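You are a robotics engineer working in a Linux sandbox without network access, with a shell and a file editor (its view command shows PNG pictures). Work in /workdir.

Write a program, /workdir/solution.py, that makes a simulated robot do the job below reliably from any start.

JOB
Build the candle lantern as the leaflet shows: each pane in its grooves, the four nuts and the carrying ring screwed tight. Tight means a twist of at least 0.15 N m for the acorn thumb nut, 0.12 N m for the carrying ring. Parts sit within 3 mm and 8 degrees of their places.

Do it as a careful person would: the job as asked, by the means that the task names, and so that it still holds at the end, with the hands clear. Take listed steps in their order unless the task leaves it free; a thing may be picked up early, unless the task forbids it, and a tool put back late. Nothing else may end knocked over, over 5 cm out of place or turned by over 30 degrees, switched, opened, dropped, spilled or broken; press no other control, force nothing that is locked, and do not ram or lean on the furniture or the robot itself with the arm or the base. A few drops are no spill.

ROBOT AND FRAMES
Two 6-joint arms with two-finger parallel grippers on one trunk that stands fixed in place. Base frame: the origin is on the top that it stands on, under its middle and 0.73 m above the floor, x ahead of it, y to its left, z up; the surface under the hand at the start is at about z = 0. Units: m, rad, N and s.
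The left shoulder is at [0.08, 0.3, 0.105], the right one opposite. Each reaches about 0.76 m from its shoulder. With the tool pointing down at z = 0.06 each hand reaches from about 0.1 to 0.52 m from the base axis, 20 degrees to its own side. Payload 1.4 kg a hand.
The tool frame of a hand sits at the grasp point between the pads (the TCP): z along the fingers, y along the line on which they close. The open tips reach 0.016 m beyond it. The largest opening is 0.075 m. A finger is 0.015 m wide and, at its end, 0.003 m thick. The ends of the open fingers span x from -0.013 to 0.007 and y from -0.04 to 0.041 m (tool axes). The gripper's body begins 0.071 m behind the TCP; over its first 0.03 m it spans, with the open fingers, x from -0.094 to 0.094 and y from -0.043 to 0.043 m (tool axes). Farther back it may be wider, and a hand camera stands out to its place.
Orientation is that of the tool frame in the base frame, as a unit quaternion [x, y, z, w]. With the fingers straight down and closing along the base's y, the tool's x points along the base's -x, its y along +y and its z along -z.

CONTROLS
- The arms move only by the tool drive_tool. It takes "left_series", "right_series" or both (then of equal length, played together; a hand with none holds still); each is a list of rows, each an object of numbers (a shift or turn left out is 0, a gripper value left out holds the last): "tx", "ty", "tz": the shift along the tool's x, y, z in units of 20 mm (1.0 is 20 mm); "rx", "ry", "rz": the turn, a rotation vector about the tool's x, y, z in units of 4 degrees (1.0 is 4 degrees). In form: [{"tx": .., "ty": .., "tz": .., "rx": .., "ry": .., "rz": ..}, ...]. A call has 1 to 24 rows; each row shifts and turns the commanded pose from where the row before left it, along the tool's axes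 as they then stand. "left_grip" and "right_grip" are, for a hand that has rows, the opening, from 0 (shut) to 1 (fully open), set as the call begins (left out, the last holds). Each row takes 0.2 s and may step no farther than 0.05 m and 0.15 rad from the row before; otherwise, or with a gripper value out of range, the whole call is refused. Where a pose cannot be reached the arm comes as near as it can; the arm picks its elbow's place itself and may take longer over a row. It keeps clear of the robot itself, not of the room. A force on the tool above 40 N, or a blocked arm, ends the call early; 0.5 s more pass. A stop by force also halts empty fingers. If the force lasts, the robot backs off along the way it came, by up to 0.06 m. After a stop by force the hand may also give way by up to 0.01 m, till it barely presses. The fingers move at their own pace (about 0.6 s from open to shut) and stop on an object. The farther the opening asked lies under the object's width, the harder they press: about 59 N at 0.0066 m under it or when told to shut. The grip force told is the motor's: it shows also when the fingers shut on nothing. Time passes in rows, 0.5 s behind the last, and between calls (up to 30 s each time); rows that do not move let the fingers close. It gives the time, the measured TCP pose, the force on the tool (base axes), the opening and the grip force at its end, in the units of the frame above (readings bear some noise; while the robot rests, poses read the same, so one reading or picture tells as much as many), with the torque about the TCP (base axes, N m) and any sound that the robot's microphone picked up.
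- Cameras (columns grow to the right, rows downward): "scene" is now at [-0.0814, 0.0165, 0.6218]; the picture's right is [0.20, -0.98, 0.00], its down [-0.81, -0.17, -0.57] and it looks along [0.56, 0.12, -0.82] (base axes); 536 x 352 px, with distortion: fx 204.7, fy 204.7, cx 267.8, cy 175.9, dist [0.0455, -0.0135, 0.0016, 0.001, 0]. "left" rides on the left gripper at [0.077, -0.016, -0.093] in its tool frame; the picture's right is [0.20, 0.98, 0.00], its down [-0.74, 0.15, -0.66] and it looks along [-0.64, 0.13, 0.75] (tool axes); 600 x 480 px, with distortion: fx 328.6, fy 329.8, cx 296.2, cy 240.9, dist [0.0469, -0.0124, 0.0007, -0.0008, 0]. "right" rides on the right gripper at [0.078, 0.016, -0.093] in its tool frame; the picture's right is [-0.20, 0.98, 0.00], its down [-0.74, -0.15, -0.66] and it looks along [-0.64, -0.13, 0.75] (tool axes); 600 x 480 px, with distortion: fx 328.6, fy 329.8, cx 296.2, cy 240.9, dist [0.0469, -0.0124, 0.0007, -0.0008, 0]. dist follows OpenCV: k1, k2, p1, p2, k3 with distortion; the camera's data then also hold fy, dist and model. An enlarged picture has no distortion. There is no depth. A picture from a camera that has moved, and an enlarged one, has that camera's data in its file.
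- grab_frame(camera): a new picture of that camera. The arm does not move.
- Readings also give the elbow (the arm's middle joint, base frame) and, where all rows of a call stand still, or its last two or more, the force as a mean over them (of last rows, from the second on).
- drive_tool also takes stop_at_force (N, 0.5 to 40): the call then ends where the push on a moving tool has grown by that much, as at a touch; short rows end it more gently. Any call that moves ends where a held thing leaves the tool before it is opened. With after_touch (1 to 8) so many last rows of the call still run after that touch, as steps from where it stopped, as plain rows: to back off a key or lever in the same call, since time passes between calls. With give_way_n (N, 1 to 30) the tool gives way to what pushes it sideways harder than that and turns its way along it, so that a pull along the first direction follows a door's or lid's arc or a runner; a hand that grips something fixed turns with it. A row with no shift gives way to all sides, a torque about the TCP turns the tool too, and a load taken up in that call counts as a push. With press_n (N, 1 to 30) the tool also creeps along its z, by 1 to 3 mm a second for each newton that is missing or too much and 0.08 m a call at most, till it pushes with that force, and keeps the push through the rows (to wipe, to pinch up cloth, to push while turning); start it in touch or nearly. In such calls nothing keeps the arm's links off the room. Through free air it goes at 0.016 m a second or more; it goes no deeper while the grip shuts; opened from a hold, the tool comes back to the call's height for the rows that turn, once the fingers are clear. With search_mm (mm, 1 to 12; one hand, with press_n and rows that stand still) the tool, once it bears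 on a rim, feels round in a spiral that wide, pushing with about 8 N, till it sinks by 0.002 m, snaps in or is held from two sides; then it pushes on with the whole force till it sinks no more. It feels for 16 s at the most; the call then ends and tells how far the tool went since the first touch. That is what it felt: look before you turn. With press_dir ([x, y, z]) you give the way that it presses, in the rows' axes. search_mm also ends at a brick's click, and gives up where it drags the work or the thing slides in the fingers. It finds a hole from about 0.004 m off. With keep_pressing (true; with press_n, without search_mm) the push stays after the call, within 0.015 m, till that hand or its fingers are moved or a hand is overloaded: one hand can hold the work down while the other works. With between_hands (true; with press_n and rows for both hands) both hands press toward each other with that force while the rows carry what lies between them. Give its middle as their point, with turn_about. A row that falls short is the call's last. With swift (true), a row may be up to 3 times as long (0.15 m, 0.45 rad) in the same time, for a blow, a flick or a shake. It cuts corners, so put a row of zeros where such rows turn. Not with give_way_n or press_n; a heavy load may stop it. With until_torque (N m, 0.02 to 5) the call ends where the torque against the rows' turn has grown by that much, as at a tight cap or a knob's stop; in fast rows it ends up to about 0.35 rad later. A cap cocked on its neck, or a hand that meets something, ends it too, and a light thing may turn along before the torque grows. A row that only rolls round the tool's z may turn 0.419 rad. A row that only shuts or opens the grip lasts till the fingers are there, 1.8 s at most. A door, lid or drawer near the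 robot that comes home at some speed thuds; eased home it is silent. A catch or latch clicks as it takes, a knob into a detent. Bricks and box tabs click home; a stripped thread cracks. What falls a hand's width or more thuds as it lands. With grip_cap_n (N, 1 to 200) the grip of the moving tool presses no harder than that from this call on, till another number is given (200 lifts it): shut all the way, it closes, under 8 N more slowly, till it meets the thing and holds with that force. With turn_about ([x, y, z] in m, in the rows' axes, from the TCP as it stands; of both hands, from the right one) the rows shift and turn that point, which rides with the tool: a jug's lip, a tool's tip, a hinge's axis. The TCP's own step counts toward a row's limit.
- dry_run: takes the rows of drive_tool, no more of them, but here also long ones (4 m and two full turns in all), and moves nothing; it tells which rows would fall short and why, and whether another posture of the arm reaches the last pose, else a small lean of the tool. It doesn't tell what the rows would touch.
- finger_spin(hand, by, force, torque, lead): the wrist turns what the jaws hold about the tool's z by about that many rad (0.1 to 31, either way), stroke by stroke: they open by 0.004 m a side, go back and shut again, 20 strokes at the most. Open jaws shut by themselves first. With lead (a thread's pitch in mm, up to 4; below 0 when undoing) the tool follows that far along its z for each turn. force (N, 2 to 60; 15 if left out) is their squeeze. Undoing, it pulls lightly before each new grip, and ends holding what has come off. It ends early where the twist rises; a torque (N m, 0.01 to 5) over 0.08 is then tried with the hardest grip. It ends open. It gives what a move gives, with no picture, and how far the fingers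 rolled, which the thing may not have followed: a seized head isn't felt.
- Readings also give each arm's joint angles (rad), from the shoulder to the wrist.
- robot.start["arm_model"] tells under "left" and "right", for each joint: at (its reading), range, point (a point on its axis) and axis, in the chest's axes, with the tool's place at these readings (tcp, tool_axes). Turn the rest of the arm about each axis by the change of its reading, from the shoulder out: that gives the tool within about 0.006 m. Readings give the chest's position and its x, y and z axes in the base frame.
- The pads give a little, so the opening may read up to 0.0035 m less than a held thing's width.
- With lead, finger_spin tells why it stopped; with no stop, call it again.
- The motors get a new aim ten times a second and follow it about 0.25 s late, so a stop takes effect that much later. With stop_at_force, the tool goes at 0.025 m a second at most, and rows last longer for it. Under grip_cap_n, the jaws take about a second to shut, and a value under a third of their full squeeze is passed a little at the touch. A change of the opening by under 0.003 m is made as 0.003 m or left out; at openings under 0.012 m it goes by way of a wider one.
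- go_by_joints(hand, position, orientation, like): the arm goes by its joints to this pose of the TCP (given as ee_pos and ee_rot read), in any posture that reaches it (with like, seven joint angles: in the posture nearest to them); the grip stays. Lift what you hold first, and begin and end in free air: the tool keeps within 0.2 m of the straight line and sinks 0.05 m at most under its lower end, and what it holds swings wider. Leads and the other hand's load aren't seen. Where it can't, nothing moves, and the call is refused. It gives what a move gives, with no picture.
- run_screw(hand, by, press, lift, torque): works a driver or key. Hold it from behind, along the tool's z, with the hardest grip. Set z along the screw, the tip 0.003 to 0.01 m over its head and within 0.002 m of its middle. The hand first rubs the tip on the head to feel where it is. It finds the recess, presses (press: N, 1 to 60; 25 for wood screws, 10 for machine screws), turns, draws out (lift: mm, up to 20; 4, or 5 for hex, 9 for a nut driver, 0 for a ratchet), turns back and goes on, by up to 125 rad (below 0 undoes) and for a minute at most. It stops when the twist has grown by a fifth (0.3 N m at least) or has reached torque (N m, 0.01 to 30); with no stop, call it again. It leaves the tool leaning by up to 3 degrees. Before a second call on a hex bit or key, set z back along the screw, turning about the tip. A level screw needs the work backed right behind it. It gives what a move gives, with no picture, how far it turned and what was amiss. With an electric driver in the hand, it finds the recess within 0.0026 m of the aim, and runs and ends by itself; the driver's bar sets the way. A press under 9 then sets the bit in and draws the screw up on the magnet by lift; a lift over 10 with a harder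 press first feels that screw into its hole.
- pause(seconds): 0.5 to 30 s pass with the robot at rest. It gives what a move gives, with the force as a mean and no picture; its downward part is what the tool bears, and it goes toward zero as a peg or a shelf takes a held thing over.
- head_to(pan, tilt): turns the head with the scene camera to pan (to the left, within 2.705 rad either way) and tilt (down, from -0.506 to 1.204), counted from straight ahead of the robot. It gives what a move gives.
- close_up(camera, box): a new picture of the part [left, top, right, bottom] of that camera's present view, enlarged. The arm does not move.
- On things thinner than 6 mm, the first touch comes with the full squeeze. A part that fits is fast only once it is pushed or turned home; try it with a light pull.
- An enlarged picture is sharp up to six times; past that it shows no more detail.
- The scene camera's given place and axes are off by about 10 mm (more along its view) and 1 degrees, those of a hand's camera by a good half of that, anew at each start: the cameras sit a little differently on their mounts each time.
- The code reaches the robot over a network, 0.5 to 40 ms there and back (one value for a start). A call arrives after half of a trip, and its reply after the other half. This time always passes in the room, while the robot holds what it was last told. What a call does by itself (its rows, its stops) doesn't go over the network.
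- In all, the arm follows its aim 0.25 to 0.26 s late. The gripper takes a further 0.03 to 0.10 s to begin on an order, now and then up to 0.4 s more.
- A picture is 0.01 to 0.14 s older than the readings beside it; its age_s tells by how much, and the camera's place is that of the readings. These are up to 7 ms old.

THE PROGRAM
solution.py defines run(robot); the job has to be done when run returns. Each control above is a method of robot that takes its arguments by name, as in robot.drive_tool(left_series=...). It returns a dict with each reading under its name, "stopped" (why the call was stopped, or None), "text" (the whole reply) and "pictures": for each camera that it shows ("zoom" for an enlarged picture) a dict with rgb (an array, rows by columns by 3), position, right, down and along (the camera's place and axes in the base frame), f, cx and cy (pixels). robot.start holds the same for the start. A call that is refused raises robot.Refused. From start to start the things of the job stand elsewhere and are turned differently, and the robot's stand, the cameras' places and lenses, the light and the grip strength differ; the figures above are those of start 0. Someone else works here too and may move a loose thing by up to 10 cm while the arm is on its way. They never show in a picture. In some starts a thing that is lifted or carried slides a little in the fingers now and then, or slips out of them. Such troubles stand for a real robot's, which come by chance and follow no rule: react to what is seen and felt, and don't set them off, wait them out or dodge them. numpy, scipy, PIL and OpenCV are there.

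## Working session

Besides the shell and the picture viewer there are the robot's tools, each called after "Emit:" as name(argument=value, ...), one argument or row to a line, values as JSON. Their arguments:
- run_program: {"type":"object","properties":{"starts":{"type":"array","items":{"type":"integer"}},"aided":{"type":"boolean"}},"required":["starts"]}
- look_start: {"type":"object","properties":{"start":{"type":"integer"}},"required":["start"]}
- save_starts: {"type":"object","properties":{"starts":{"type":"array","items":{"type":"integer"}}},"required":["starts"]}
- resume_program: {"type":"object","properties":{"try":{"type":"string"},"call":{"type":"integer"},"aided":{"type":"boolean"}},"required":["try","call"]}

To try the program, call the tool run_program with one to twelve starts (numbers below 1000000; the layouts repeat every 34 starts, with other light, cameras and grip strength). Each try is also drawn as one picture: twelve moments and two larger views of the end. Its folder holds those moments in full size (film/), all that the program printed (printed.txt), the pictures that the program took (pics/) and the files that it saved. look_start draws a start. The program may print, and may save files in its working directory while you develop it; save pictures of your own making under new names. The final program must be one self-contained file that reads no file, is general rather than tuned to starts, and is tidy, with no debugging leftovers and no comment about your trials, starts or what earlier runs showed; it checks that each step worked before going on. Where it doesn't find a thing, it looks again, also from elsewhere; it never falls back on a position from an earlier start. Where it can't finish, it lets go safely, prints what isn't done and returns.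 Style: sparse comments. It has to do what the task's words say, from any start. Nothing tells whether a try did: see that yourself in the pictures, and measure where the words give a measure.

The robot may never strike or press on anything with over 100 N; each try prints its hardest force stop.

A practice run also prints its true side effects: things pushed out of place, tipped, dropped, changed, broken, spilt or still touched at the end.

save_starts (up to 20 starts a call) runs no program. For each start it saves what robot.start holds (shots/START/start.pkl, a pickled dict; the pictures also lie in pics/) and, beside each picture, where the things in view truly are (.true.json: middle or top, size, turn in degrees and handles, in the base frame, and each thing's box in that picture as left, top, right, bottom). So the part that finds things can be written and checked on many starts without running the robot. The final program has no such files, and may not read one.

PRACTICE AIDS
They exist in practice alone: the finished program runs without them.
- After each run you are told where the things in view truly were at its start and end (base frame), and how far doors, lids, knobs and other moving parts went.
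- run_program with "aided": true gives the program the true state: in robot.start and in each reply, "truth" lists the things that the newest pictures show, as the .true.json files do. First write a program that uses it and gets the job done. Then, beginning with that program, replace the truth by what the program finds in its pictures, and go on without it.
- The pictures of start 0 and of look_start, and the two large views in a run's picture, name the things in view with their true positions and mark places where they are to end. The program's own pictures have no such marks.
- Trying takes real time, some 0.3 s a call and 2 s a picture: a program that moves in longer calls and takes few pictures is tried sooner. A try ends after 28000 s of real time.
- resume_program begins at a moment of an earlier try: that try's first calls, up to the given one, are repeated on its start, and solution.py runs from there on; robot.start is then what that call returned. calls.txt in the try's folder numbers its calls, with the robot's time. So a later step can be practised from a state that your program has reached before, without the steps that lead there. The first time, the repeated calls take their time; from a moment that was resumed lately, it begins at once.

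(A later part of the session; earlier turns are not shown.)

```bash
cd /workdir && cat src/40_arm.py src/78_site.py
```

```text
# -------------------------------------------------------------------- arms

OPEN = 0.075
ROW_KEYS, ROW_UNITS = ("tx", "ty", "tz", "rx", "ry", "rz"), spread(20, 20, 20, 4, 4, 4)
# Standard deviations of joint offsets, joint give under weight, the shoulder's place and the camera's mount.
ARM_ERRORS = np.r_[DEG * np.array([0.7, 0.7, 0.7, 2.5, 2.5, 2.5]),
                   0, 0.002, 0.003, 0.012, 0.02, 0, spread(5, 5, 3, 0.6, 0.6, 0.6), spread(3.5, 3.5, 7, 0.5, 0.5, 0.5)]
REACH = np.array([1, 1, 0.6, 0.08, 0.08, 0.04])
HEAD_ERRORS = spread(6, 6, 12, 0.8, 0.8, 0.8)
MASSES = (1, 0.9, (0, 0, 0.13)), (2, 0.9, (-0.05, 0, 0.13)), (3, 0.75, (0, 0, 0.07)), (5, 0.7, (0, 0, 0.07))


class Lost(Trouble):
    """A part is not where it was thought to be."""

    def __init__(self, part, how="is not where it was"):
        super().__init__(f"the {part.name} {how}")
        self.part = part


def gripper(side, hand, gap, headroom=0):
    """Pose, shape and safety margin of a gripper's parts; headroom is granted under the fingers."""
    fingers = [(shift(z=headroom) @ hand @ shift(y=s * gap / 2), FINGERS[s], 0) for s in (1, -1)]
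    return [(hand, HANDS[side], 0.002)] + fingers


class Camera:
    def __init__(self, robot, name, frame):
        self.robot, self.name, self.frame = robot, name, frame
        self.whole = View(robot.start["pictures"][name], frame)
        self.told = self.whole.told

    def sees(self, points, border=3):
        local = apply(inv(self.frame.pose), points)
        return (local[..., 2] > 0.03) & self.whole.inside(self.whole.pixel(local), border)

    def take(self, box=None):
        if box is None:
            picture = self.robot.grab_frame(camera=self.name)["pictures"][self.name]
        else:
            picture = self.robot.close_up(camera=self.name, box=[int(b) for b in box])["pictures"]["zoom"]
        view = View(picture, self.frame)
        self.told = view.told
        return view

    def look(self, points=None):
        """A picture, enlarged as far as these points allow."""
        seen = () if points is None else points[self.sees(points, -20)]
        if len(seen) < 2:
            return self.take()
        uv, size = self.whole.project(seen), self.whole.size
        share = max(((np.ptp(uv, axis=0) * 1.1 + 16) / size).max(), 1 / 6)
        if share > 0.8:
            return self.take()
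        corner = np.clip((uv.min(0) + uv.max(0) - share * size) / 2, 0, size * (1 - share))
        return self.take(np.r_[corner, corner + share * size])


class Arm:
    """One arm. Poses are true ones as far as known; joint angles are those of the motors."""

    def __init__(self, robot, name, side):
        self.robot, self.name, self.side = robot, name, side
        self.errors = np.zeros(len(ARM_ERRORS))
        self.hand = Frame(name + " hand", shape=HANDS[side])
        self.fingers = [Frame("finger", parent=self.hand, shape=FINGERS[s]) for s in (1, -1)]
        self.links = [Frame("link", shape=shape) for shape in ARM_LINKS.values()]
        self.pedestal = Frame("pedestal", SHOULDER[side], shape=PEDESTAL)
        self.bodies = [self.hand, *self.fingers, *self.links]
        self.grasp = Frame("grasp", parent=self.hand)
        self.camera = Camera(robot, name, Frame(name + " camera", parent=self.hand))
        self.load, self.held_gap = None, 0
        self.fix = np.eye(4)
        self.read(robot.start)
        self.mount = inv(chain(side, self.q)[-1]) @ self.camera.told
        self.camera.frame.T = self.mount
        self.aim, self.lag = self.q, np.zeros(6)

    def bend(self, q, errors):
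        frames, torque = chain(self.side, q), np.zeros(np.shape(q))
        for link, mass, centre in MASSES:
            point = frames[link][..., :3, :3] @ centre + frames[link][..., :3, 3]
            for k in range(1, link + 1):
                lever, axis = point - frames[k][..., :3, 3], frames[k][..., :3, JOINT_AXES[k]]
                torque[..., k] += 9.8 * mass * (lever[..., 0] * axis[..., 1] - lever[..., 1] * axis[..., 0])
        return errors[..., :6] + errors[..., 6:12] * torque

    def seat(self, errors):
        return SHOULDER[self.side] @ from_twist(errors[..., 12:18]) @ inv(SHOULDER[self.side])

    def frames(self, q, errors=None):
        errors = self.errors if errors is None else errors
        seat = self.seat(errors)
        return [seat @ T for T in chain(self.side, q + self.bend(q, errors))]

    def joints(self, poses):
        true = joints_for(self.side, inv(self.seat(self.errors)) @ poses)
        return true - self.bend(true - self.errors[:6], self.errors)

    def update(self, q):
        self.q = q
        frames = self.frames(q)
        self.hand.T = self.fix @ frames[-1]
        for link, k in zip(self.links, ARM_LINKS):
            link.T = frames[k]

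    def read(self, reply):
        pose = shift(*reply[self.name + "_ee_pos"])
        pose[:3, :3] = Rotation.from_quat(reply[self.name + "_ee_rot"]).as_matrix()
        self.update(joints_for(self.side, pose))
        self.gap = reply[self.name + "_finger_gap"]
        self.squeeze = reply[self.name + "_finger_force"]
        self.force = np.array(reply[self.name + "_ft_force"])
        self.torque = np.array(reply[self.name + "_ft_torque"])
        for finger, side in zip(self.fingers, (1, -1)):
            finger.T = shift(y=side * self.gap / 2)

    def snapshot(self, points):
        """A view that stays where it was taken when the arm moves on."""
        view = self.camera.look(points)
        view.frame = Frame("eye", self.camera.frame.pose)
        return view

    def trust(self):
        """Keeps what a fit found for the hand's pose, until the arm travels on."""
        self.fix = self.hand.T @ inv(self.frames(self.q)[-1])

    def unload(self):
        part, self.load = self.load, None
        if part.parent is self.grasp:
            part.attach(None)
        self.grasp.T = np.eye(4)
        return part

    def send(self, path, gap=None, **options):
        """Plays one row for each set of joint angles; tells whether the call was stopped."""
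        for first in range(0, len(path), 24):
            part = path[first:first + 24]
            pose, rows = chain(self.side, self.aim)[-1], []
            for goal in chain(self.side, np.array(part))[-1]:
                step = to_twist(inv(pose) @ goal).round(4)  # the controller's resolution
                rows.append(dict(zip(ROW_KEYS, (step / ROW_UNITS).tolist())))
                pose = pose @ from_twist(step)
            options[self.name + "_series"] = rows
            if gap is not None:
                options[self.name + "_grip"] = float(np.clip(gap / OPEN, 0, 1))
            reply = self.robot.drive_tool(**options)
            self.read(reply)
            stopped = reply["stopped"] or ("out of reach" in reply["text"] and "out of reach")
            self.aim = self.q if stopped else joints_for(self.side, pose)
            if self.load and (self.gap < self.held_gap - 0.0025 or self.squeeze < 0.5):
                raise Lost(self.unload(), "slipped out of the fingers")
            if reply["stopped"] and not options.keys() & {"stop_at_force", "until_torque"}:
                raise Trouble(f"the {self.name} arm was {reply['stopped']}")
            if stopped:
                return stopped
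        return None

    def play(self, path, pace=1.0, **options):
        """Follows a dense joint path with a soft start and end."""
        path = np.r_[[self.aim], path]
        poses = chain(self.side, path)[-1]
        steps = to_twist(inv(poses[:-1]) @ poses[1:])
        length = np.max([norm(steps[:, :3]) / 0.045, norm(steps[:, 3:]) / 0.135, abs(np.diff(path, axis=0)).max(1) / 0.2], 0)
        length = np.r_[0, np.cumsum(length / pace + 1e-9)]
        count = int(length[-1] + min(1.5, 2 * length[-1])) + 1
        share = np.minimum(1, (np.minimum(np.arange(count), np.arange(count)[::-1]) + 1) / 2.6)
        while share.max() / share.sum() * length[-1] > 1:
            share = np.insert(share, len(share) // 2, 1)
        at = np.cumsum(share) / share.sum() * length[-1]
        return self.send(np.column_stack([np.interp(at, length, column) for column in path.T]), **options)

    def follow(self, poses, pace=0.3, **options):
        return self.play(self.joints(inv(self.fix) @ poses) + self.lag, pace, **options)

    @property
    def commanded(self):
        return self.fix @ self.frames(self.aim - self.lag)[-1]

    def glide(self, goal, pace=0.3, **options):
        """Moves the tool straight to the goal."""
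        return self.follow(between(self.commanded, goal, np.linspace(0, 1, 21)[1:]), pace, **options)

    def settle(self, goal, within=0.0008, tries=3, tips=None):
        """Goes to the goal through free air and makes up for friction and sag; tips are points in the tool's frame."""
        if norm(to_twist(inv(goal) @ self.commanded) * REACH) > within / 2:
            self.glide(goal)
        for attempt in range(tries):
            miss = norm(to_twist(inv(goal) @ self.hand.pose) * REACH)
            log("settle", self.name, mmdeg(to_twist(inv(goal) @ self.hand.pose)), self.lag * 1000)
            if tips is not None:
                miss = max(miss / 3, norm((apply(goal, tips) - apply(self.hand.pose, tips))[:, :2]).max())
            if miss < within:
                break
            self.lag += (0.9 if miss > 0.002 else 0.55) * (self.aim - self.q - self.lag)
            self.follow(goal[None], 1.0)

    def grip(self, gap, force=200, rows=2):
        self.send(np.tile(self.aim, (rows, 1)), gap, grip_cap_n=force)

    def clearance(self, q, points, gap=None, load=None, headroom=0):
        """How far the arm keeps from the points, the table and itself; load is a shape and its pose in the hand."""
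        frames = self.frames(q)
        ends = gripper(self.side, frames[-1], self.gap if gap is None else gap, headroom)
        if load is not None:
            ends.append((frames[-1] @ load[1], load[0], 0))
        with_pedestal = np.r_[points, apply(self.pedestal.pose, FENCE.cloud)]
        room = [shape.nearest(frames[k], points) - 0.008 for k, shape in ARM_LINKS.items()]
        room = [np.min(room, 0) * FAR / (FAR - 0.008)]
        for T, shape, margin in ends:
            corners = apply(T, shape.corners)
            room += [shape.nearest(T, with_pedestal) - margin, corners[..., 2].min(1) - margin,
                     ARM_LINKS[1].distance(apply(inv(frames[1]), corners)).min(1) * 1.2 - 0.005]
        room += [apply(frames[k], ARM_LINKS[k].corners)[..., 2].min(1) - 0.02 for k in (2, 3)]
        return np.min(room, 0)


class Calibration:
    """Finds the errors of the arms and of the scene camera from sightings of things that stand on the table."""

    def __init__(self, arms, head, targets):
        self.arms, self.head, self.targets = arms, head, targets
        self.sightings, self.mounts = [], []
        self.head_error = np.zeros(6)

    @staticmethod
    def weight(information, floor):
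        return np.linalg.cholesky(np.linalg.inv(np.linalg.inv(information + np.eye(6)) + np.diag(floor ** 2))).T

    def add_mount(self, arm, information):
        self.mounts.append((arm, arm.camera.frame.T, self.weight(information, spread(0.2, 0.2, 0.5, 0.1, 0.1, 0.1))))

    def add(self, arm, target, information):
        """Notes where a camera (the scene's without an arm) was fitted to be, relative to a target."""
        camera = arm.camera if arm else self.head
        self.sightings.append((arm, arm.q if arm else None, self.targets.index(target), inv(target.pose) @ camera.frame.pose,
                               self.weight(information, spread(0.4, 0.4, 0.5, 0.08, 0.08, 0.08))))

    def split(self, x):
        n = len(ARM_ERRORS)
        return {arm: x[..., k * n:k * n + n] for k, arm in enumerate(self.arms)}, x[..., 2 * n:2 * n + 6], x[..., 2 * n + 6:]

    def misses(self, x):
        errors, head, places = self.split(x)
        targets = flat(places[:, 0::3], places[:, 1::3], places[:, 2::3])
        out = []
        for owner in (*self.arms, None):
            some = [s for s in self.sightings if s[0] is owner]
            if not some:
                continue
            _, q, place, seen, weight = map(np.array, zip(*some))
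            if owner:
                e = errors[owner]
                camera = owner.frames(q, e[:, None])[-1] @ (owner.mount @ from_twist(e[:, 18:]))[:, None]
            else:
                camera = (self.head.told @ from_twist(head))[:, None]
            out.append((weight @ to_twist(inv(targets[:, place] @ seen) @ camera)[..., None])[..., 0])
        for arm, seen, weight in self.mounts:
            out.append((to_twist(inv(seen) @ arm.mount @ from_twist(errors[arm][:, 18:])) @ weight.T)[:, None])
        return np.concatenate(out, 1)

    def solve(self):
        places = np.ravel([(*f.T[:2, 3], yaw_of(f.T)) for f in self.targets])
        sigma = np.r_[ARM_ERRORS, ARM_ERRORS, HEAD_ERRORS, np.tile([0.05, 0.05, 0.3], len(self.targets))]
        x = np.concatenate([arm.errors for arm in self.arms] + [self.head_error, places])
        mean = np.r_[np.zeros(len(x) - len(places)), places]
        for tolerance in (100, 20, 5, 4):
            misses = self.misses(x + np.r_[np.zeros((1, len(x))), np.diag(sigma * 1e-3)])
            trust = 1 / np.sqrt(1 + np.sum(misses[0] ** 2, 1, keepdims=True) / tolerance ** 2)
            J = ((misses[1:] - misses[0]) * trust * 1e3).reshape(len(x), -1)
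            gradient = J @ (misses[0] * trust).ravel() + (x - mean) / np.maximum(sigma, 1e-9)
            x = x - sigma * np.linalg.solve(J @ J.T + np.eye(len(x)), gradient)
        errors, self.head_error, places = self.split(x)
        for target, place in zip(self.targets, places.reshape(-1, 3)):
            target.T = flat(*place)
        self.head.frame.T = self.head.told @ from_twist(self.head_error)
        for arm in self.arms:
            arm.errors, arm.fix = errors[arm], np.eye(4)
            arm.camera.frame.T = arm.mount @ from_twist(arm.errors[18:])
            arm.update(arm.q)
        return norm(misses[0])
# ------------------------------------------------------ the lantern's place

class Step:
    """A step of the leaflet: its seats, each in all its equal turns, and how its parts get there."""

    def __init__(self, seats, height, guide_top, limit, turns=STILL):
        self.seats, self.limit, self.turns = above(seats, height), limit, turns
        self.entry, self.top = guide_top - height, max(ROD_TOP, guide_top) + 0.014 - height
        depth = min(0.013, self.entry + 0.002 if len(turns) > 1 else self.entry - 0.002)
        self.depths = np.linspace(depth, 0.004, int(depth / 0.004))[::-1]


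STEPS = {"socket": Step(ROUND[None], FLOOR, PEG_TOP, 0.0004),
         "candle": Step(ROUND[None], FLOOR + CUP_FLOOR, FLOOR + CUP_TOP, 0.0004),
         "post": Step(CORNERS[:, None], FLOOR, ROD_TOP, 0.0003),
         "pane": Step(SIDES[:, None] @ TWO_WAYS, FLOOR, EAVES, 0.0003),
         "roof": Step(FOUR_WAYS[None], EAVES, ROD_TOP, 0.0003),
         "nut": Step(CORNERS[:, None] @ ROUND, SEAT_HEIGHT["nut"] + THREADS["nut"], ROD_TOP, 0.0003, FIRST_TURN),
         "ring": Step(ROUND[None], SEAT_HEIGHT["ring"] + THREADS["ring"], EAVES + STUD_TOP, 0.0003, FIRST_TURN)}
WALLS = plain((-66, 66, -66, 66, 0, 150), (-25, 25, -25, 25, 150, 205))
ROD_GRIPS = (ROUND[:, None] @ pinch([70, 110], degrees(35, 60, 5), 5)).reshape(-1, 4, 4)
ROD_GAP = 0.028
DRAG_RADIUS = 0.074


@functools.cache
def hardest_tasks():
    """For each seat on the lantern's rim, the tool's ways to it that keep clear of the lantern, in the base's frame."""
    built, tasks = [Frame("base", shape=SHAPES["base"])], []
    for name, step in STEPS.items():
        parts = [Frame(name, T, shape=SHAPES[name]) for T in step.seats[:, 0]]
        if len(parts) == 4:
            ways, points = tool_ways(name, step.seats[0], step.top, step.turns), cloud_of(built + parts[1:])
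            ways = ways[HOLDS[name].allows(ways)]
            tools = ways.reshape(-1, 4, 4)
            room = [shape.nearest(T, points) - margin for side in (1, -1)
                    for T, shape, margin in gripper(side, tools, HOLDS[name].gap, 0.008)]
            ways = ways[np.min(room, 0).reshape(len(ways), -1).min(1) > 0.006]
            tasks += list(FOUR_WAYS[:, None, None] @ ways[::len(ways) // 100 + 1, [0, ways.shape[1] // 2, -1]])
        built += parts
    return tasks


def dragged(pose, rods, pulls, steps=10):
    """The poses that the base goes through when rods (given in its frame) are pulled straight."""
    poses = [np.tile(pose, (len(rods), 1, 1))]
    for _ in range(steps):
        lever = (poses[-1][:, :3, :3] @ rods[:, :3, 3:])[..., 0]
        spin = np.cross(lever, pulls / steps) / (DRAG_RADIUS ** 2 + 2 * ROD_AT ** 2)
        x, y, _ = (poses[-1][:, :3, 3] + pulls / steps - np.cross(spin, lever)).T
        poses.append(flat(x, y, yaw_of(poses[-1]) + spin[:, Z]))
    return np.stack(poses, 1)


class Arranger(Screwer):
    """Slides the base to where the arms reach all round it, and clears the table next to it."""

    def open_seats(self, name):
        taken = [f.T[:3, 3] for f in self.seated(name)]
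        return np.concatenate([T for T in STEPS[name].seats if all(norm(T[0, :2, 3] - p[:2]) > 0.02 for p in taken)])

    def site_rating(self, poses, least=0):
        """The ease of the hardest step with the base at any of these poses, as long as that is above the least."""
        for pose, ways in itertools.product(poses, hardest_tasks()):
            if max(comfort(side, joints_for(side, pose @ ways)).max() for side in (1, -1)) < least:
                return 0
        rating = 1
        for pose, ways in itertools.product(poses, hardest_tasks()):
            rating = min(rating, max(self.ease(arm, pose @ ways, 0.03, self.things).max() for arm in self.arms))
            if rating < least:
                return 0
        return rating

    def in_the_way(self, way):
        things = [f for f in self.things if not f.under(self.base)]
        rooms = [self.base.shape.nearest(way, cloud_of([f])) for f in things]
        return [f for f, room in zip(things, rooms) if room.min() < min(0.008, room[0] - 0.002)]

    def rod_grip(self, way, rod):
        """The ease, the arm and the grip for dragging the base along this way."""
        grips, plans = rod @ ROD_GRIPS, []
        for arm in self.arms:
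            ease = self.ease(arm, backed(way[0] @ grips[:, None], np.array([0, HOVER / 2, HOVER])), ROD_GAP, ())
            some = np.flatnonzero(ease > 0.3)
            ways = backed(way[[5, -1, -1]] @ grips[some, None], np.array([0, 0, HOVER]))
            ease[some] = np.minimum(ease[some], self.ease(arm, ways, ROD_GAP, [self.base]))
            k = np.argmax(np.minimum(ease, 0.8) - 3 * grips[:, 2, 3] + 0.05 * ease)
            plans.append((ease[k], arm, grips[k]))
        return max(plans, key=lambda plan: plan[0])

    def plan_drag(self):
        """The cheapest drag to a good place: the base's way, the things in it, the arm and its grip."""
        count = 2500
        rods = self.rng.choice(CORNERS, count)
        ways = dragged(self.base.T, rods, self.rng.normal(size=(count, 3)) * self.rng.uniform(0.01, 0.13, (count, 1)) * [1, 1, 0])
        x, y = ways[:, -1, :2, 3].T
        lengths = norm((ways[:, -1] - ways[:, 0])[:, :2, 3]) + 0.05 * abs(wrap(yaw_of(ways[:, -1]) - yaw_of(ways[:, 0])))
        best, plan = 0.5, None
        for k in np.argsort(lengths):
            if abs(x[k] - 0.265) > 0.075 or abs(y[k]) > 0.12 or lengths[k] > best:
                continue
            blockers = self.in_the_way(ways[k])
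            cost = lengths[k] + sum(0.06 if f.name in HOLDS and f.name != "pane" else 1 for f in blockers)
            least = max(0.55, 0.75 - (best - cost) / 0.4)
            rating = cost < best and self.site_rating(ways[k, -1] @ turn(Z, degrees(-5, 5, 10)), least)
            if rating:
                ease, arm, grip = self.rod_grip(ways[k], rods[k])
                if ease > 0.4:
                    best, plan = cost + 0.4 * max(0, 0.75 - rating) - 0.005, (ways[k], blockers, arm, grip)
        return plan

    def drag(self, arm, way, grip):
        base = self.base
        if self.approach(arm, base, grip, ROD_GAP, backed):
            arm.grip(0, 30)
            if 0.002 < arm.gap < 0.008:
                arm.follow(base.T @ inv(way[0]) @ way @ grip, 0.15, stop_at_force=30)
                log("dragged", arm.force, mmdeg(to_twist(inv(way[-1] @ grip) @ arm.hand.pose)))
                base.T = way[norm((way @ grip - arm.hand.pose)[:, :3, 3]).argmin()]
                arm.glide(arm.hand.pose)
            arm.grip(ROD_GAP)
        arm.glide(backed(arm.commanded, HOVER))

    def make_room(self, way, blockers=()):
        """Moves away the parts that are in the base's way or would be hard to reach once the walls are up."""
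        walls = Frame("walls", way[-1], shape=WALLS)
        for part in [f for name in ("post", "roof", "nut", "ring", "socket", "candle") for f in self.loose(name)]:
            later = 0
            if part not in blockers:
                things = self.things
                self.things = [f for f in things if f is not self.base] + [walls]
                later = max(c.ease.max() for c in self.beginnings(part))
                self.things = things
            log("room", part.name, later)
            if later < 0.85:
                self.relocate(part, np.clip(1.3 * later, 0.2, 0.95), taken=apply(way[::5], WALLS.cloud[::3]).reshape(-1, 3))

    def place_base(self):
        for attempt in range(4):
            log("site", self.site_rating([self.base.T]), self.base.T[:2, 3], yaw_of(self.base.T) / DEG)
            plan = not self.site_rating([self.base.T], 0.5 - 0.08 * attempt) and self.plan_drag()
            if not plan:
                break
            way, blockers, arm, grip = plan
            log("drag", way[-1, :2, 3], yaw_of(way[-1]) / DEG, [f.name for f in blockers], arm.name, grip[2, 3])
            self.make_room(way, blockers)
            self.drag(arm, way, grip)
            self.survey()
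```

```bash
cd /workdir && cat src/10_geom.py | sed -n 1,152p && sed -n 1,75p src/50_detect.py && grep -n "def adopt" -A22 src/50_detect.py && cat dev/y6.py dev/r3.py
```

```text
"""Builds the candle lantern: socket, candle, posts, panes, roof, nuts, ring.

Every part has a shape model whose outline is fitted to the pictures. The arms
are calibrated against the lantern base, and each part is lined up by sight
before it is lowered into its place.
"""
import contextlib
import functools
import itertools
import os

os.environ.setdefault("OMP_NUM_THREADS", "1")
os.environ.setdefault("OPENBLAS_NUM_THREADS", "1")

import cv2
import numpy as np
from scipy.linalg import block_diag
from scipy.sparse.csgraph import dijkstra
from scipy.spatial import ConvexHull
from scipy.spatial.distance import cdist
from scipy.spatial.transform import Rotation

cv2.setNumThreads(1)
PI = np.pi
DEG = PI / 180
MM = 0.001
X, Y, Z = 0, 1, 2


class Trouble(Exception):
    """A step did not work out."""


# ---------------------------------------------------------------- geometry

def turn(axis, angle):
    angle = np.asarray(angle, float)
    T = np.zeros(angle.shape + (4, 4))
    i, j = (axis + 1) % 3, (axis + 2) % 3
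    T[..., axis, axis] = T[..., 3, 3] = 1
    T[..., i, i] = T[..., j, j] = np.cos(angle)
    T[..., j, i] = np.sin(angle)
    T[..., i, j] = -T[..., j, i]
    return T


def shift(x=0.0, y=0.0, z=0.0):
    v = np.stack(np.broadcast_arrays(x, y, z), -1)
    T = np.tile(np.eye(4), v.shape[:-1] + (1, 1))
    T[..., :3, 3] = v
    return T


def inv(T):
    out = np.zeros_like(T)
    out[..., :3, :3] = np.swapaxes(T[..., :3, :3], -1, -2)
    out[..., :3, 3:] = -out[..., :3, :3] @ T[..., :3, 3:]
    out[..., 3, 3] = 1
    return out


def apply(T, points):
    return np.asarray(points) @ np.swapaxes(T[..., :3, :3], -1, -2) + (T[..., None, :3, 3] if T.ndim > 2 else T[:3, 3])


def around(points, distance):
    """The points, shifted both ways along each axis."""
    return np.vstack([points + distance * d for d in np.r_[np.eye(3), -np.eye(3)]])


def from_twist(x):
    x = np.asarray(x, float)
    T = shift(x[..., 0], x[..., 1], x[..., 2])
    T[..., :3, :3] = Rotation.from_rotvec(x[..., 3:].reshape(-1, 3)).as_matrix().reshape(x.shape[:-1] + (3, 3))
    return T


def to_twist(T):
    turns = Rotation.from_matrix(T[..., :3, :3].reshape(-1, 3, 3)).as_rotvec()
    return np.concatenate([T[..., :3, 3], turns.reshape(T.shape[:-2] + (3,))], -1)


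def between(A, B, t):
    """Poses on the straight way from A to B."""
    return A @ from_twist(np.multiply.outer(t, to_twist(inv(A) @ B)))


def flat(x, y, yaw=0.0, z=0.0):
    return shift(x, y, z) @ turn(Z, yaw)


def yaw_of(T):
    return np.arctan2(T[..., 1, 0], T[..., 0, 0])


def lean_of(T):
    return np.arccos(np.clip(T[..., 2, 2], -1, 1))


def wrap(angle, period=2 * PI):
    return (angle + period / 2) % period - period / 2


def norm(v):
    return np.sqrt(np.sum(np.square(v), -1))


def unit(v):
    return v / (norm(v)[..., None] + 1e-12)


def ramp(value, low, high):
    return np.clip((value - low) / (high - low), 0, 1)


def grid(*axes):
    return [a.ravel() for a in np.meshgrid(*axes, indexing="ij")]


def degrees(first, last, step):
    return np.arange(first, last + step / 2, step) * DEG


def spread(x, y, z, rx, ry, rz):
    """Standard deviations of a pose, given in mm and degrees."""
    return np.array([x * MM, y * MM, z * MM, rx * DEG, ry * DEG, rz * DEG])


def tool(heading, tilt):
    """Fingers tilted from straight down toward the heading, closing level."""
    return turn(Z, heading) @ turn(Y, PI - np.asarray(tilt))


class Frame:
    def __init__(self, name, T=None, parent=None, shape=None):
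        self.name, self.parent, self.shape = name, parent, shape
        self.T = np.eye(4) if T is None else T

    @property
    def pose(self):
        return self.T if self.parent is None else self.parent.pose @ self.T

    def put(self, pose):
        self.T = pose if self.parent is None else inv(self.parent.pose) @ pose

    def attach(self, parent):
        pose = self.pose
        self.parent = parent
        self.put(pose)

    def under(self, frame):
        return self is frame or (self.parent is not None and self.parent.under(frame))
# ----------------------------------------------------------- finding things

def toppled(name, *angles):
    turns = turn(X, np.array(angles) * DEG)
    return shift(z=-apply(turns, SHAPES[name].corners)[..., Z].min(1)) @ turns


WORKSPACE = np.array(list(itertools.product((-0.1, 0.66), (-0.66, 0.66), (0, 0.1))))
STILL = np.eye(4)[None]
ROUND = turn(Z, degrees(0, 345, 15))
FOUR_WAYS = ROUND[::6]
TWO_WAYS = ROUND[::12]
COUNTS = {"roof": 1, "pane": 4, "post": 4, "socket": 1, "candle": 1, "ring": 1, "nut": 4}
# How each thing stands on the table, in all the turns that change its look, and how small parts lie after a fall.
RESTS = {"base": turn(Z, degrees(0, 85, 5)), "roof": turn(Z, degrees(0, 85, 5)), "rack": turn(Z, degrees(0, 355, 5)),
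         "post": turn(Z, degrees(-90, 85, 5)) @ shift(-POST_LENGTH / 2, 0, POST_HALF) @ turn(Y, PI / 2) @ turn(Z, PI),
         "socket": STILL, "candle": STILL, "nut": STILL, "ring": ROUND[:12]}
TOPPLED = {"socket": toppled("socket", 50.5), "candle": toppled("candle", 90),
           "nut": toppled("nut", 90, 121), "ring": toppled("ring", 100.5)}
# How a pane comes to rest over its slot: straight, cocked, or leaning on a neighbour.
FALLEN = np.r_[STILL, shift(z=0.012) @ turn(Y, degrees(-16, 16, 32)), shift(z=0.021) @ turn(X, degrees(-24, 24, 48))]
IN_SLOT = spread(0.7, 0.4, 0.1, 2.5, 0.2, 0.3)


def table_grid(step):
    return np.column_stack(grid(*(np.arange(WORKSPACE[0, k], WORKSPACE[-1, k], step) for k in (X, Y)), [0.0]))


def quadratic(u, v):
    return np.stack([1 + 0 * u, u, v, u * u, u * v, v * v], -1)


def freedom(part, mm, deg):
    """The twists by which the pose of a resting part may be off."""
    if part.name == "pane":
        return spread(mm, mm, 0.1, 2.5, 0.1, deg) if part.parent else spread(mm, mm, mm, deg, deg, deg)
    return np.kron(np.eye(2), part.pose[:3, :3].T) * spread(mm, mm, 0.1, 0.1, 0.1, deg)


def centre(part):
    return apply(part.pose, part.shape.core)


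def is_toppled(part):
    return part.name in TOPPLED and part.parent is None and lean_of(part.T) > 0.5


def empty_slots(rack, panes):
    slots = rack.pose @ np.array(SLOTS)
    return slots[[all(norm(centre(f) - apply(T, f.shape.core)) > 0.02 for f in panes) for T in slots]]


class Finder:
    """Looks for parts in one view by their colour and outline."""

    def __init__(self, view, known):
        self.view, self.known = view, list(known)
        logs = np.log(cv2.GaussianBlur(view.rgb.astype(np.float32), (0, 0), 0.8) + 10)
        floor = self.in_sight(table_grid(0.01))
        if len(floor) < 20:
            raise Trouble("the table is out of sight")
        uv = view.project(floor)
        seen, terms = view.sample(uv[None], logs)[0], quadratic(*(uv / view.size - 0.5).T)
        off = seen - np.median(seen, 0)
        for tolerance in (0.2, 0.12, 0.1):
            weighted = terms.T / (1 + np.sum(off ** 2, 1) / tolerance ** 2) ** 2
            surface = np.linalg.solve(weighted @ terms + np.diag([0, 1, 1, 3, 3, 3]), weighted @ seen)
            off = seen - terms @ surface
        table = quadratic(*np.meshgrid(*[np.linspace(-0.5, 0.5, 40)] * 2)) @ surface
        r, g, b = np.moveaxis(logs - cv2.resize(table.astype(np.float32), view.size), 2, 0)
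        light, red, yellow = (r + g + b) / 3, r - g, g - b
        self.maps = {DARK: ramp(-light, 0, 0.35) * ramp(-yellow, 0.02, 0.11),
                     COPPER: ramp(red, 0.12, 0.26) * ramp(red - yellow, -0.08, 0.04),
                     BRASS: ramp(yellow, 0.08, 0.24) * ramp(yellow - red, -0.05, 0.07),
                     WAX: ramp(light - 2 * red, 0.1, 0.3) * ramp(-red, -0.02, 0.03)}
143:    def adopt(self, parts, count):
144-        """Makes the first parts known that are new, so many at most."""
145-        first = len(self.known)
146-        for part in parts:
147-            if len(self.known) < first + count and self.is_new(part):
148-                self.known.append(part)
149-        return self.known[first:]
150-
151-    def on_table(self, name, count, fallen):
152-        """Rated sightings of a kind of part on the table."""
153-        shape = SHAPES[name]
154-        for k, rests in enumerate([RESTS[name]] + [ROUND @ T for T in TOPPLED.get(name, ()) if fallen]):
155-            for (score, T), flip in itertools.product(self.guesses(shape, rests, count + 3), TWO_WAYS if k else STILL):
156-                middle = shift(*apply(T, shape.core))
157-                part = Frame(name, middle @ flip @ inv(middle) @ T, shape=shape)
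158-                quality = self.confirm([part], {part: freedom(part, 3, 10 if k else 4)})
159-                log("guess", name, k, score, quality, centre(part)[:2], yaw_of(part.T) / DEG)
160-                if quality > 0.5 and score + quality > 1.15:
161-                    yield 0.5 * score + quality - 0.03 * bool(k), part
162-
163-    def in_rack(self):
164-        """Rated sightings of panes that have fallen back into the rack, one for each slot at most."""
165-        for rack in [f for f in self.known if f.name == "rack"]:
exec(open("lib.py").read()); exec(open("dev/log.py").read())
class R: pass
ROBOT[0]=R()
def state(run, ck, V):
    b = restore(run, ck)
    view, bodies, part = load_fit(f"runs/{run}/V{V:04d}.pkl")
    b.things = [f for f in bodies if f.name in (*COUNTS, "base", "rack", "leaflet")]
    b.base = [f for f in b.things if f.name == "base"][0]
    for found in Finder(view, [f for f in bodies if f is not part]).find(part.name, 1, True): part.T = found.T
    b.lost[part.name] = part
    return b, part
if __name__ == "__main__":
  for run, ck, V in (("043_start40", 946, 731), ("043_start42", 1098, 938)):
    b, part = state(run, ck, V)
    print(run, "base", b.base.T[:2, 3], yaw_of(b.base.T) / DEG, "part", centre(part), part.pose[:3, Z], "in base", apply(inv(b.base.T), centre(part)))
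    print([(f.name, f.pose[:2, 3]) for f in b.things if f.parent is None])
    for c in b.beginnings(part): print(c.arm.name, c.ease)
@guarded
def run(robot):
    DUMP[0] = False; BAD[0] = 4
    b = Builder(robot); b.prepare()
    log("calibrated", b.misses, b.base.T[:2, 3], yaw_of(b.base.T) / DEG)
    checkpoint(b, "prepared"); DUMP[0] = True
    b.build()
    print("FINISHED", robot.n)
```

```bash
cd /workdir && cat dev/log.py | sed -n 1,140p; grep -h -o "stopped[^,]*" runs/043_start4*/calls.txt | sed 's/[0-9.]\+/N/g' | sort | uniq -c | sort -rn | head -20; head -c 1200 runs/043_start43/calls.txt
```

```text
import pickle, time, sys
np.set_printoptions(precision=2, suppress=True, linewidth=220)
np.set_printoptions(legacy='1.25')
QUIET = ["settle", "guess", "sight", "mount", "parked", "pano"]; T0 = time.time(); NLOG = [0]; ROBOT = [None]; BAD = [2]
def say(*a, **k):
    with open("log.txt", "a") as f: print(*a, file=f)
def mmdeg(x): return np.r_[x[:3] * 1000, x[3:] / DEG]
def overlay(fit, view):
    im = (255 * (view.rgb / 255) ** 0.7).astype(np.uint8)
    for t in fit.traces:
        if t.view is view:
            for p, a, f in zip(t.uv, t.agreement(), t.faint): cv2.circle(im, tuple(np.round(p * 4).astype(int)), 3, (0, 255, 255 * int(f)) if a else (255, 0, 255 * int(f)), -1, cv2.LINE_AA, 2)
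    return im
def log(*a, fit=None, views=None, keep=True, done=None, dump=None, trouble=None):
    if dump:
        with open(f"V{NLOG[0] + 1:04d}.pkl", "wb") as f: _P(f).dump(dump)
    if trouble is not None and not isinstance(trouble, Trouble):
        import traceback; say(''.join(traceback.format_exception(trouble)))
    if done: checkpoint(done, a[1]); a += (" ".join(f"{n[:2]}{len(done.seated(n))}" for n in STEPS),)
    if a[0] == 'TROUBLE':
        print(*a, ROBOT[0].n); BAD[0] -= 1
        if BAD[0] < 0: say(*a); raise SystemError('too many')
    NLOG[0] += 1
    if a[0] not in QUIET or (fit is not None and keep): say(f"[{NLOG[0]} c{ROBOT[0].n if ROBOT[0] else 0} {time.time() - T0:.0f}s cpu{time.process_time():.0f}]", *[round(float(x), 3) if isinstance(x, (float, np.floating)) else x for x in a], flush=True)
    if fit is not None and keep:
        views = views or list(dict.fromkeys(t.view for t in fit.traces))
        if views:
            ims = [overlay(fit, v) for v in views]; h = max(i.shape[0] for i in ims)
            cv2.imwrite(f"L{NLOG[0]:04d}_{a[0].replace(' ', '_')}.jpg", np.hstack([np.pad(i, ((0, h - i.shape[0]), (0, 0), (0, 0))) for i in ims])[..., ::-1])
class Spy:
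    def __init__(s, robot): s.r = robot; s.n = 0; s.start = robot.start; s.Refused = robot.Refused; s.truth = robot.start.get("truth") or []; s.last = robot.start; ROBOT[0] = s
    def __getattr__(s, k):
        if k.startswith("__"): raise AttributeError(k)
        def call(**kw):
            r = getattr(s.r, k)(**kw); s.n += 1; s.last = r
            if r.get("truth") and r.get("pictures"): s.truth = r["truth"]
            if r.get("stopped") or "reach" in r["text"] or "sound" in r["text"].lower(): say("   !!", s.n, k, r.get("stopped"), [l for l in r["text"].split("\n") if "reach" in l or "sound" in l.lower()], flush=True)
            return r
        return call
KINDS = dict(base="base", socket="socket", candle="wax", post="post", pane="pane", roof="roof", nut="nut", ring="ring")
def kind_of(t): return [k for k, w in KINDS.items() if w in t["name"].split()][0]
def truth_pose(t):
    k = kind_of(t); x, y, z = t["centre"]; yaw = t.get("yaw", 0) * DEG
    if k == "post": return flat(x, y, yaw + PI / 2, z) @ turn(Y, PI / 2) @ shift(z=-POST_LENGTH / 2)
    return flat(x, y, yaw, 0.006 if k == "pane" else 0)
class _P(pickle.Pickler):
    def persistent_id(s, o):
        if isinstance(o, Spy): return ("robot",)
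        if isinstance(o, type) and globals().get(o.__name__) is o and o.__module__ == Frame.__module__: return ("cls", o.__name__)
        if isinstance(o, Shape):
            for n, v in globals().items():
                if v is o: return ("g", n)
                if isinstance(v, dict) and n.isupper():
                    for k, w in v.items():
                        if w is o: return ("d", n, k)
class _U(pickle.Unpickler):
    def persistent_load(s, p): return ROBOT[0] if p[0] == "robot" else globals()[p[1]] if p[0] != "d" else globals()[p[1]][p[2]]
def checkpoint(b, name):
    with open(f"ck_{ROBOT[0].n}.pkl", "wb") as f: _P(f).dump(b)
def restore(run, call):
    ROBOT[0].n = call
    with open(f"/workdir/runs/{run}/ck_{call}.pkl", "rb") as f: return _U(f).load()
def guarded(f):
    def run(robot):
        import traceback
        try: f(Spy(robot))
        except Exception: print(''.join(l for l in traceback.format_exc().splitlines(True) if l.strip() and l.strip()[0] not in '~^')[-350:])
    return run
View.__getstate__ = lambda s: {k: v for k, v in s.__dict__.items() if k != "tones"}
DUMP = [False]; _fit_init = Fit.__init__
def _dumping(s, views, groups, free, others=(), *a, **kw):
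    if DUMP[0] and views[0].size[0] <= 600:
        with open(f"F{NLOG[0] + 1:04d}.pkl", "wb") as f: _P(f).dump((views, groups, free, list(others)))
    _fit_init(s, views, groups, free, others, *a, **kw)
Fit.__init__ = _dumping
def load_fit(path):
    with open(path, "rb") as f: return _U(f).load()
1 5.4 s drive_tool
2 6.3 s drive_tool
3 11.8 s drive_tool
4 12.8 s drive_tool
5 13.9 s head_to
6 13.9 s grab_frame
7 13.9 s grab_frame
8 14.0 s close_up
9 14.0 s close_up
10 14.1 s close_up
11 14.1 s close_up
12 14.2 s close_up
13 14.2 s close_up
14 30.1 s close_up
15 30.2 s close_up
16 37.2 s drive_tool
17 39.0 s drive_tool
18 39.0 s close_up
19 42.2 s drive_tool
20 42.2 s close_up
21 46.4 s drive_tool
22 46.5 s close_up
23 49.9 s drive_tool
24 49.9 s close_up
25 55.0 s drive_tool
26 55.0 s close_up
27 57.9 s drive_tool
28 57.9 s close_up
29 62.2 s drive_tool
30 62.2 s close_up
31 65.0 s drive_tool
32 65.0 s close_up
33 70.1 s drive_tool
34 70.1 s close_up
35 75.5 s drive_tool
36 78.2 s drive_tool
37 85.2 s drive_tool
38 86.1 s drive_tool
39 86.1 s close_up
40 88.5 s drive_tool
41 88.5 s close_up
42 91.5 s drive_tool
43 91.6 s close_up
44 96.3 s drive_tool
45 96.3 s close_up
46 99.9 s drive_tool
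47 99.9 s close_up
48 103.6 s drive_tool
49 103.7 s close_up
50 107.6 s drive_tool
51 107.6 s close_up
52 110.4 s drive_tool
53 110.5 s close_up
54 112.7 s drive_tool
55 112.7 s close_up
56 118.2 s drive_tool
57 120.8 s drive_tool
58 120.8 s grab_frame
59 120.8 s close_up
60 120.9 s close_
```

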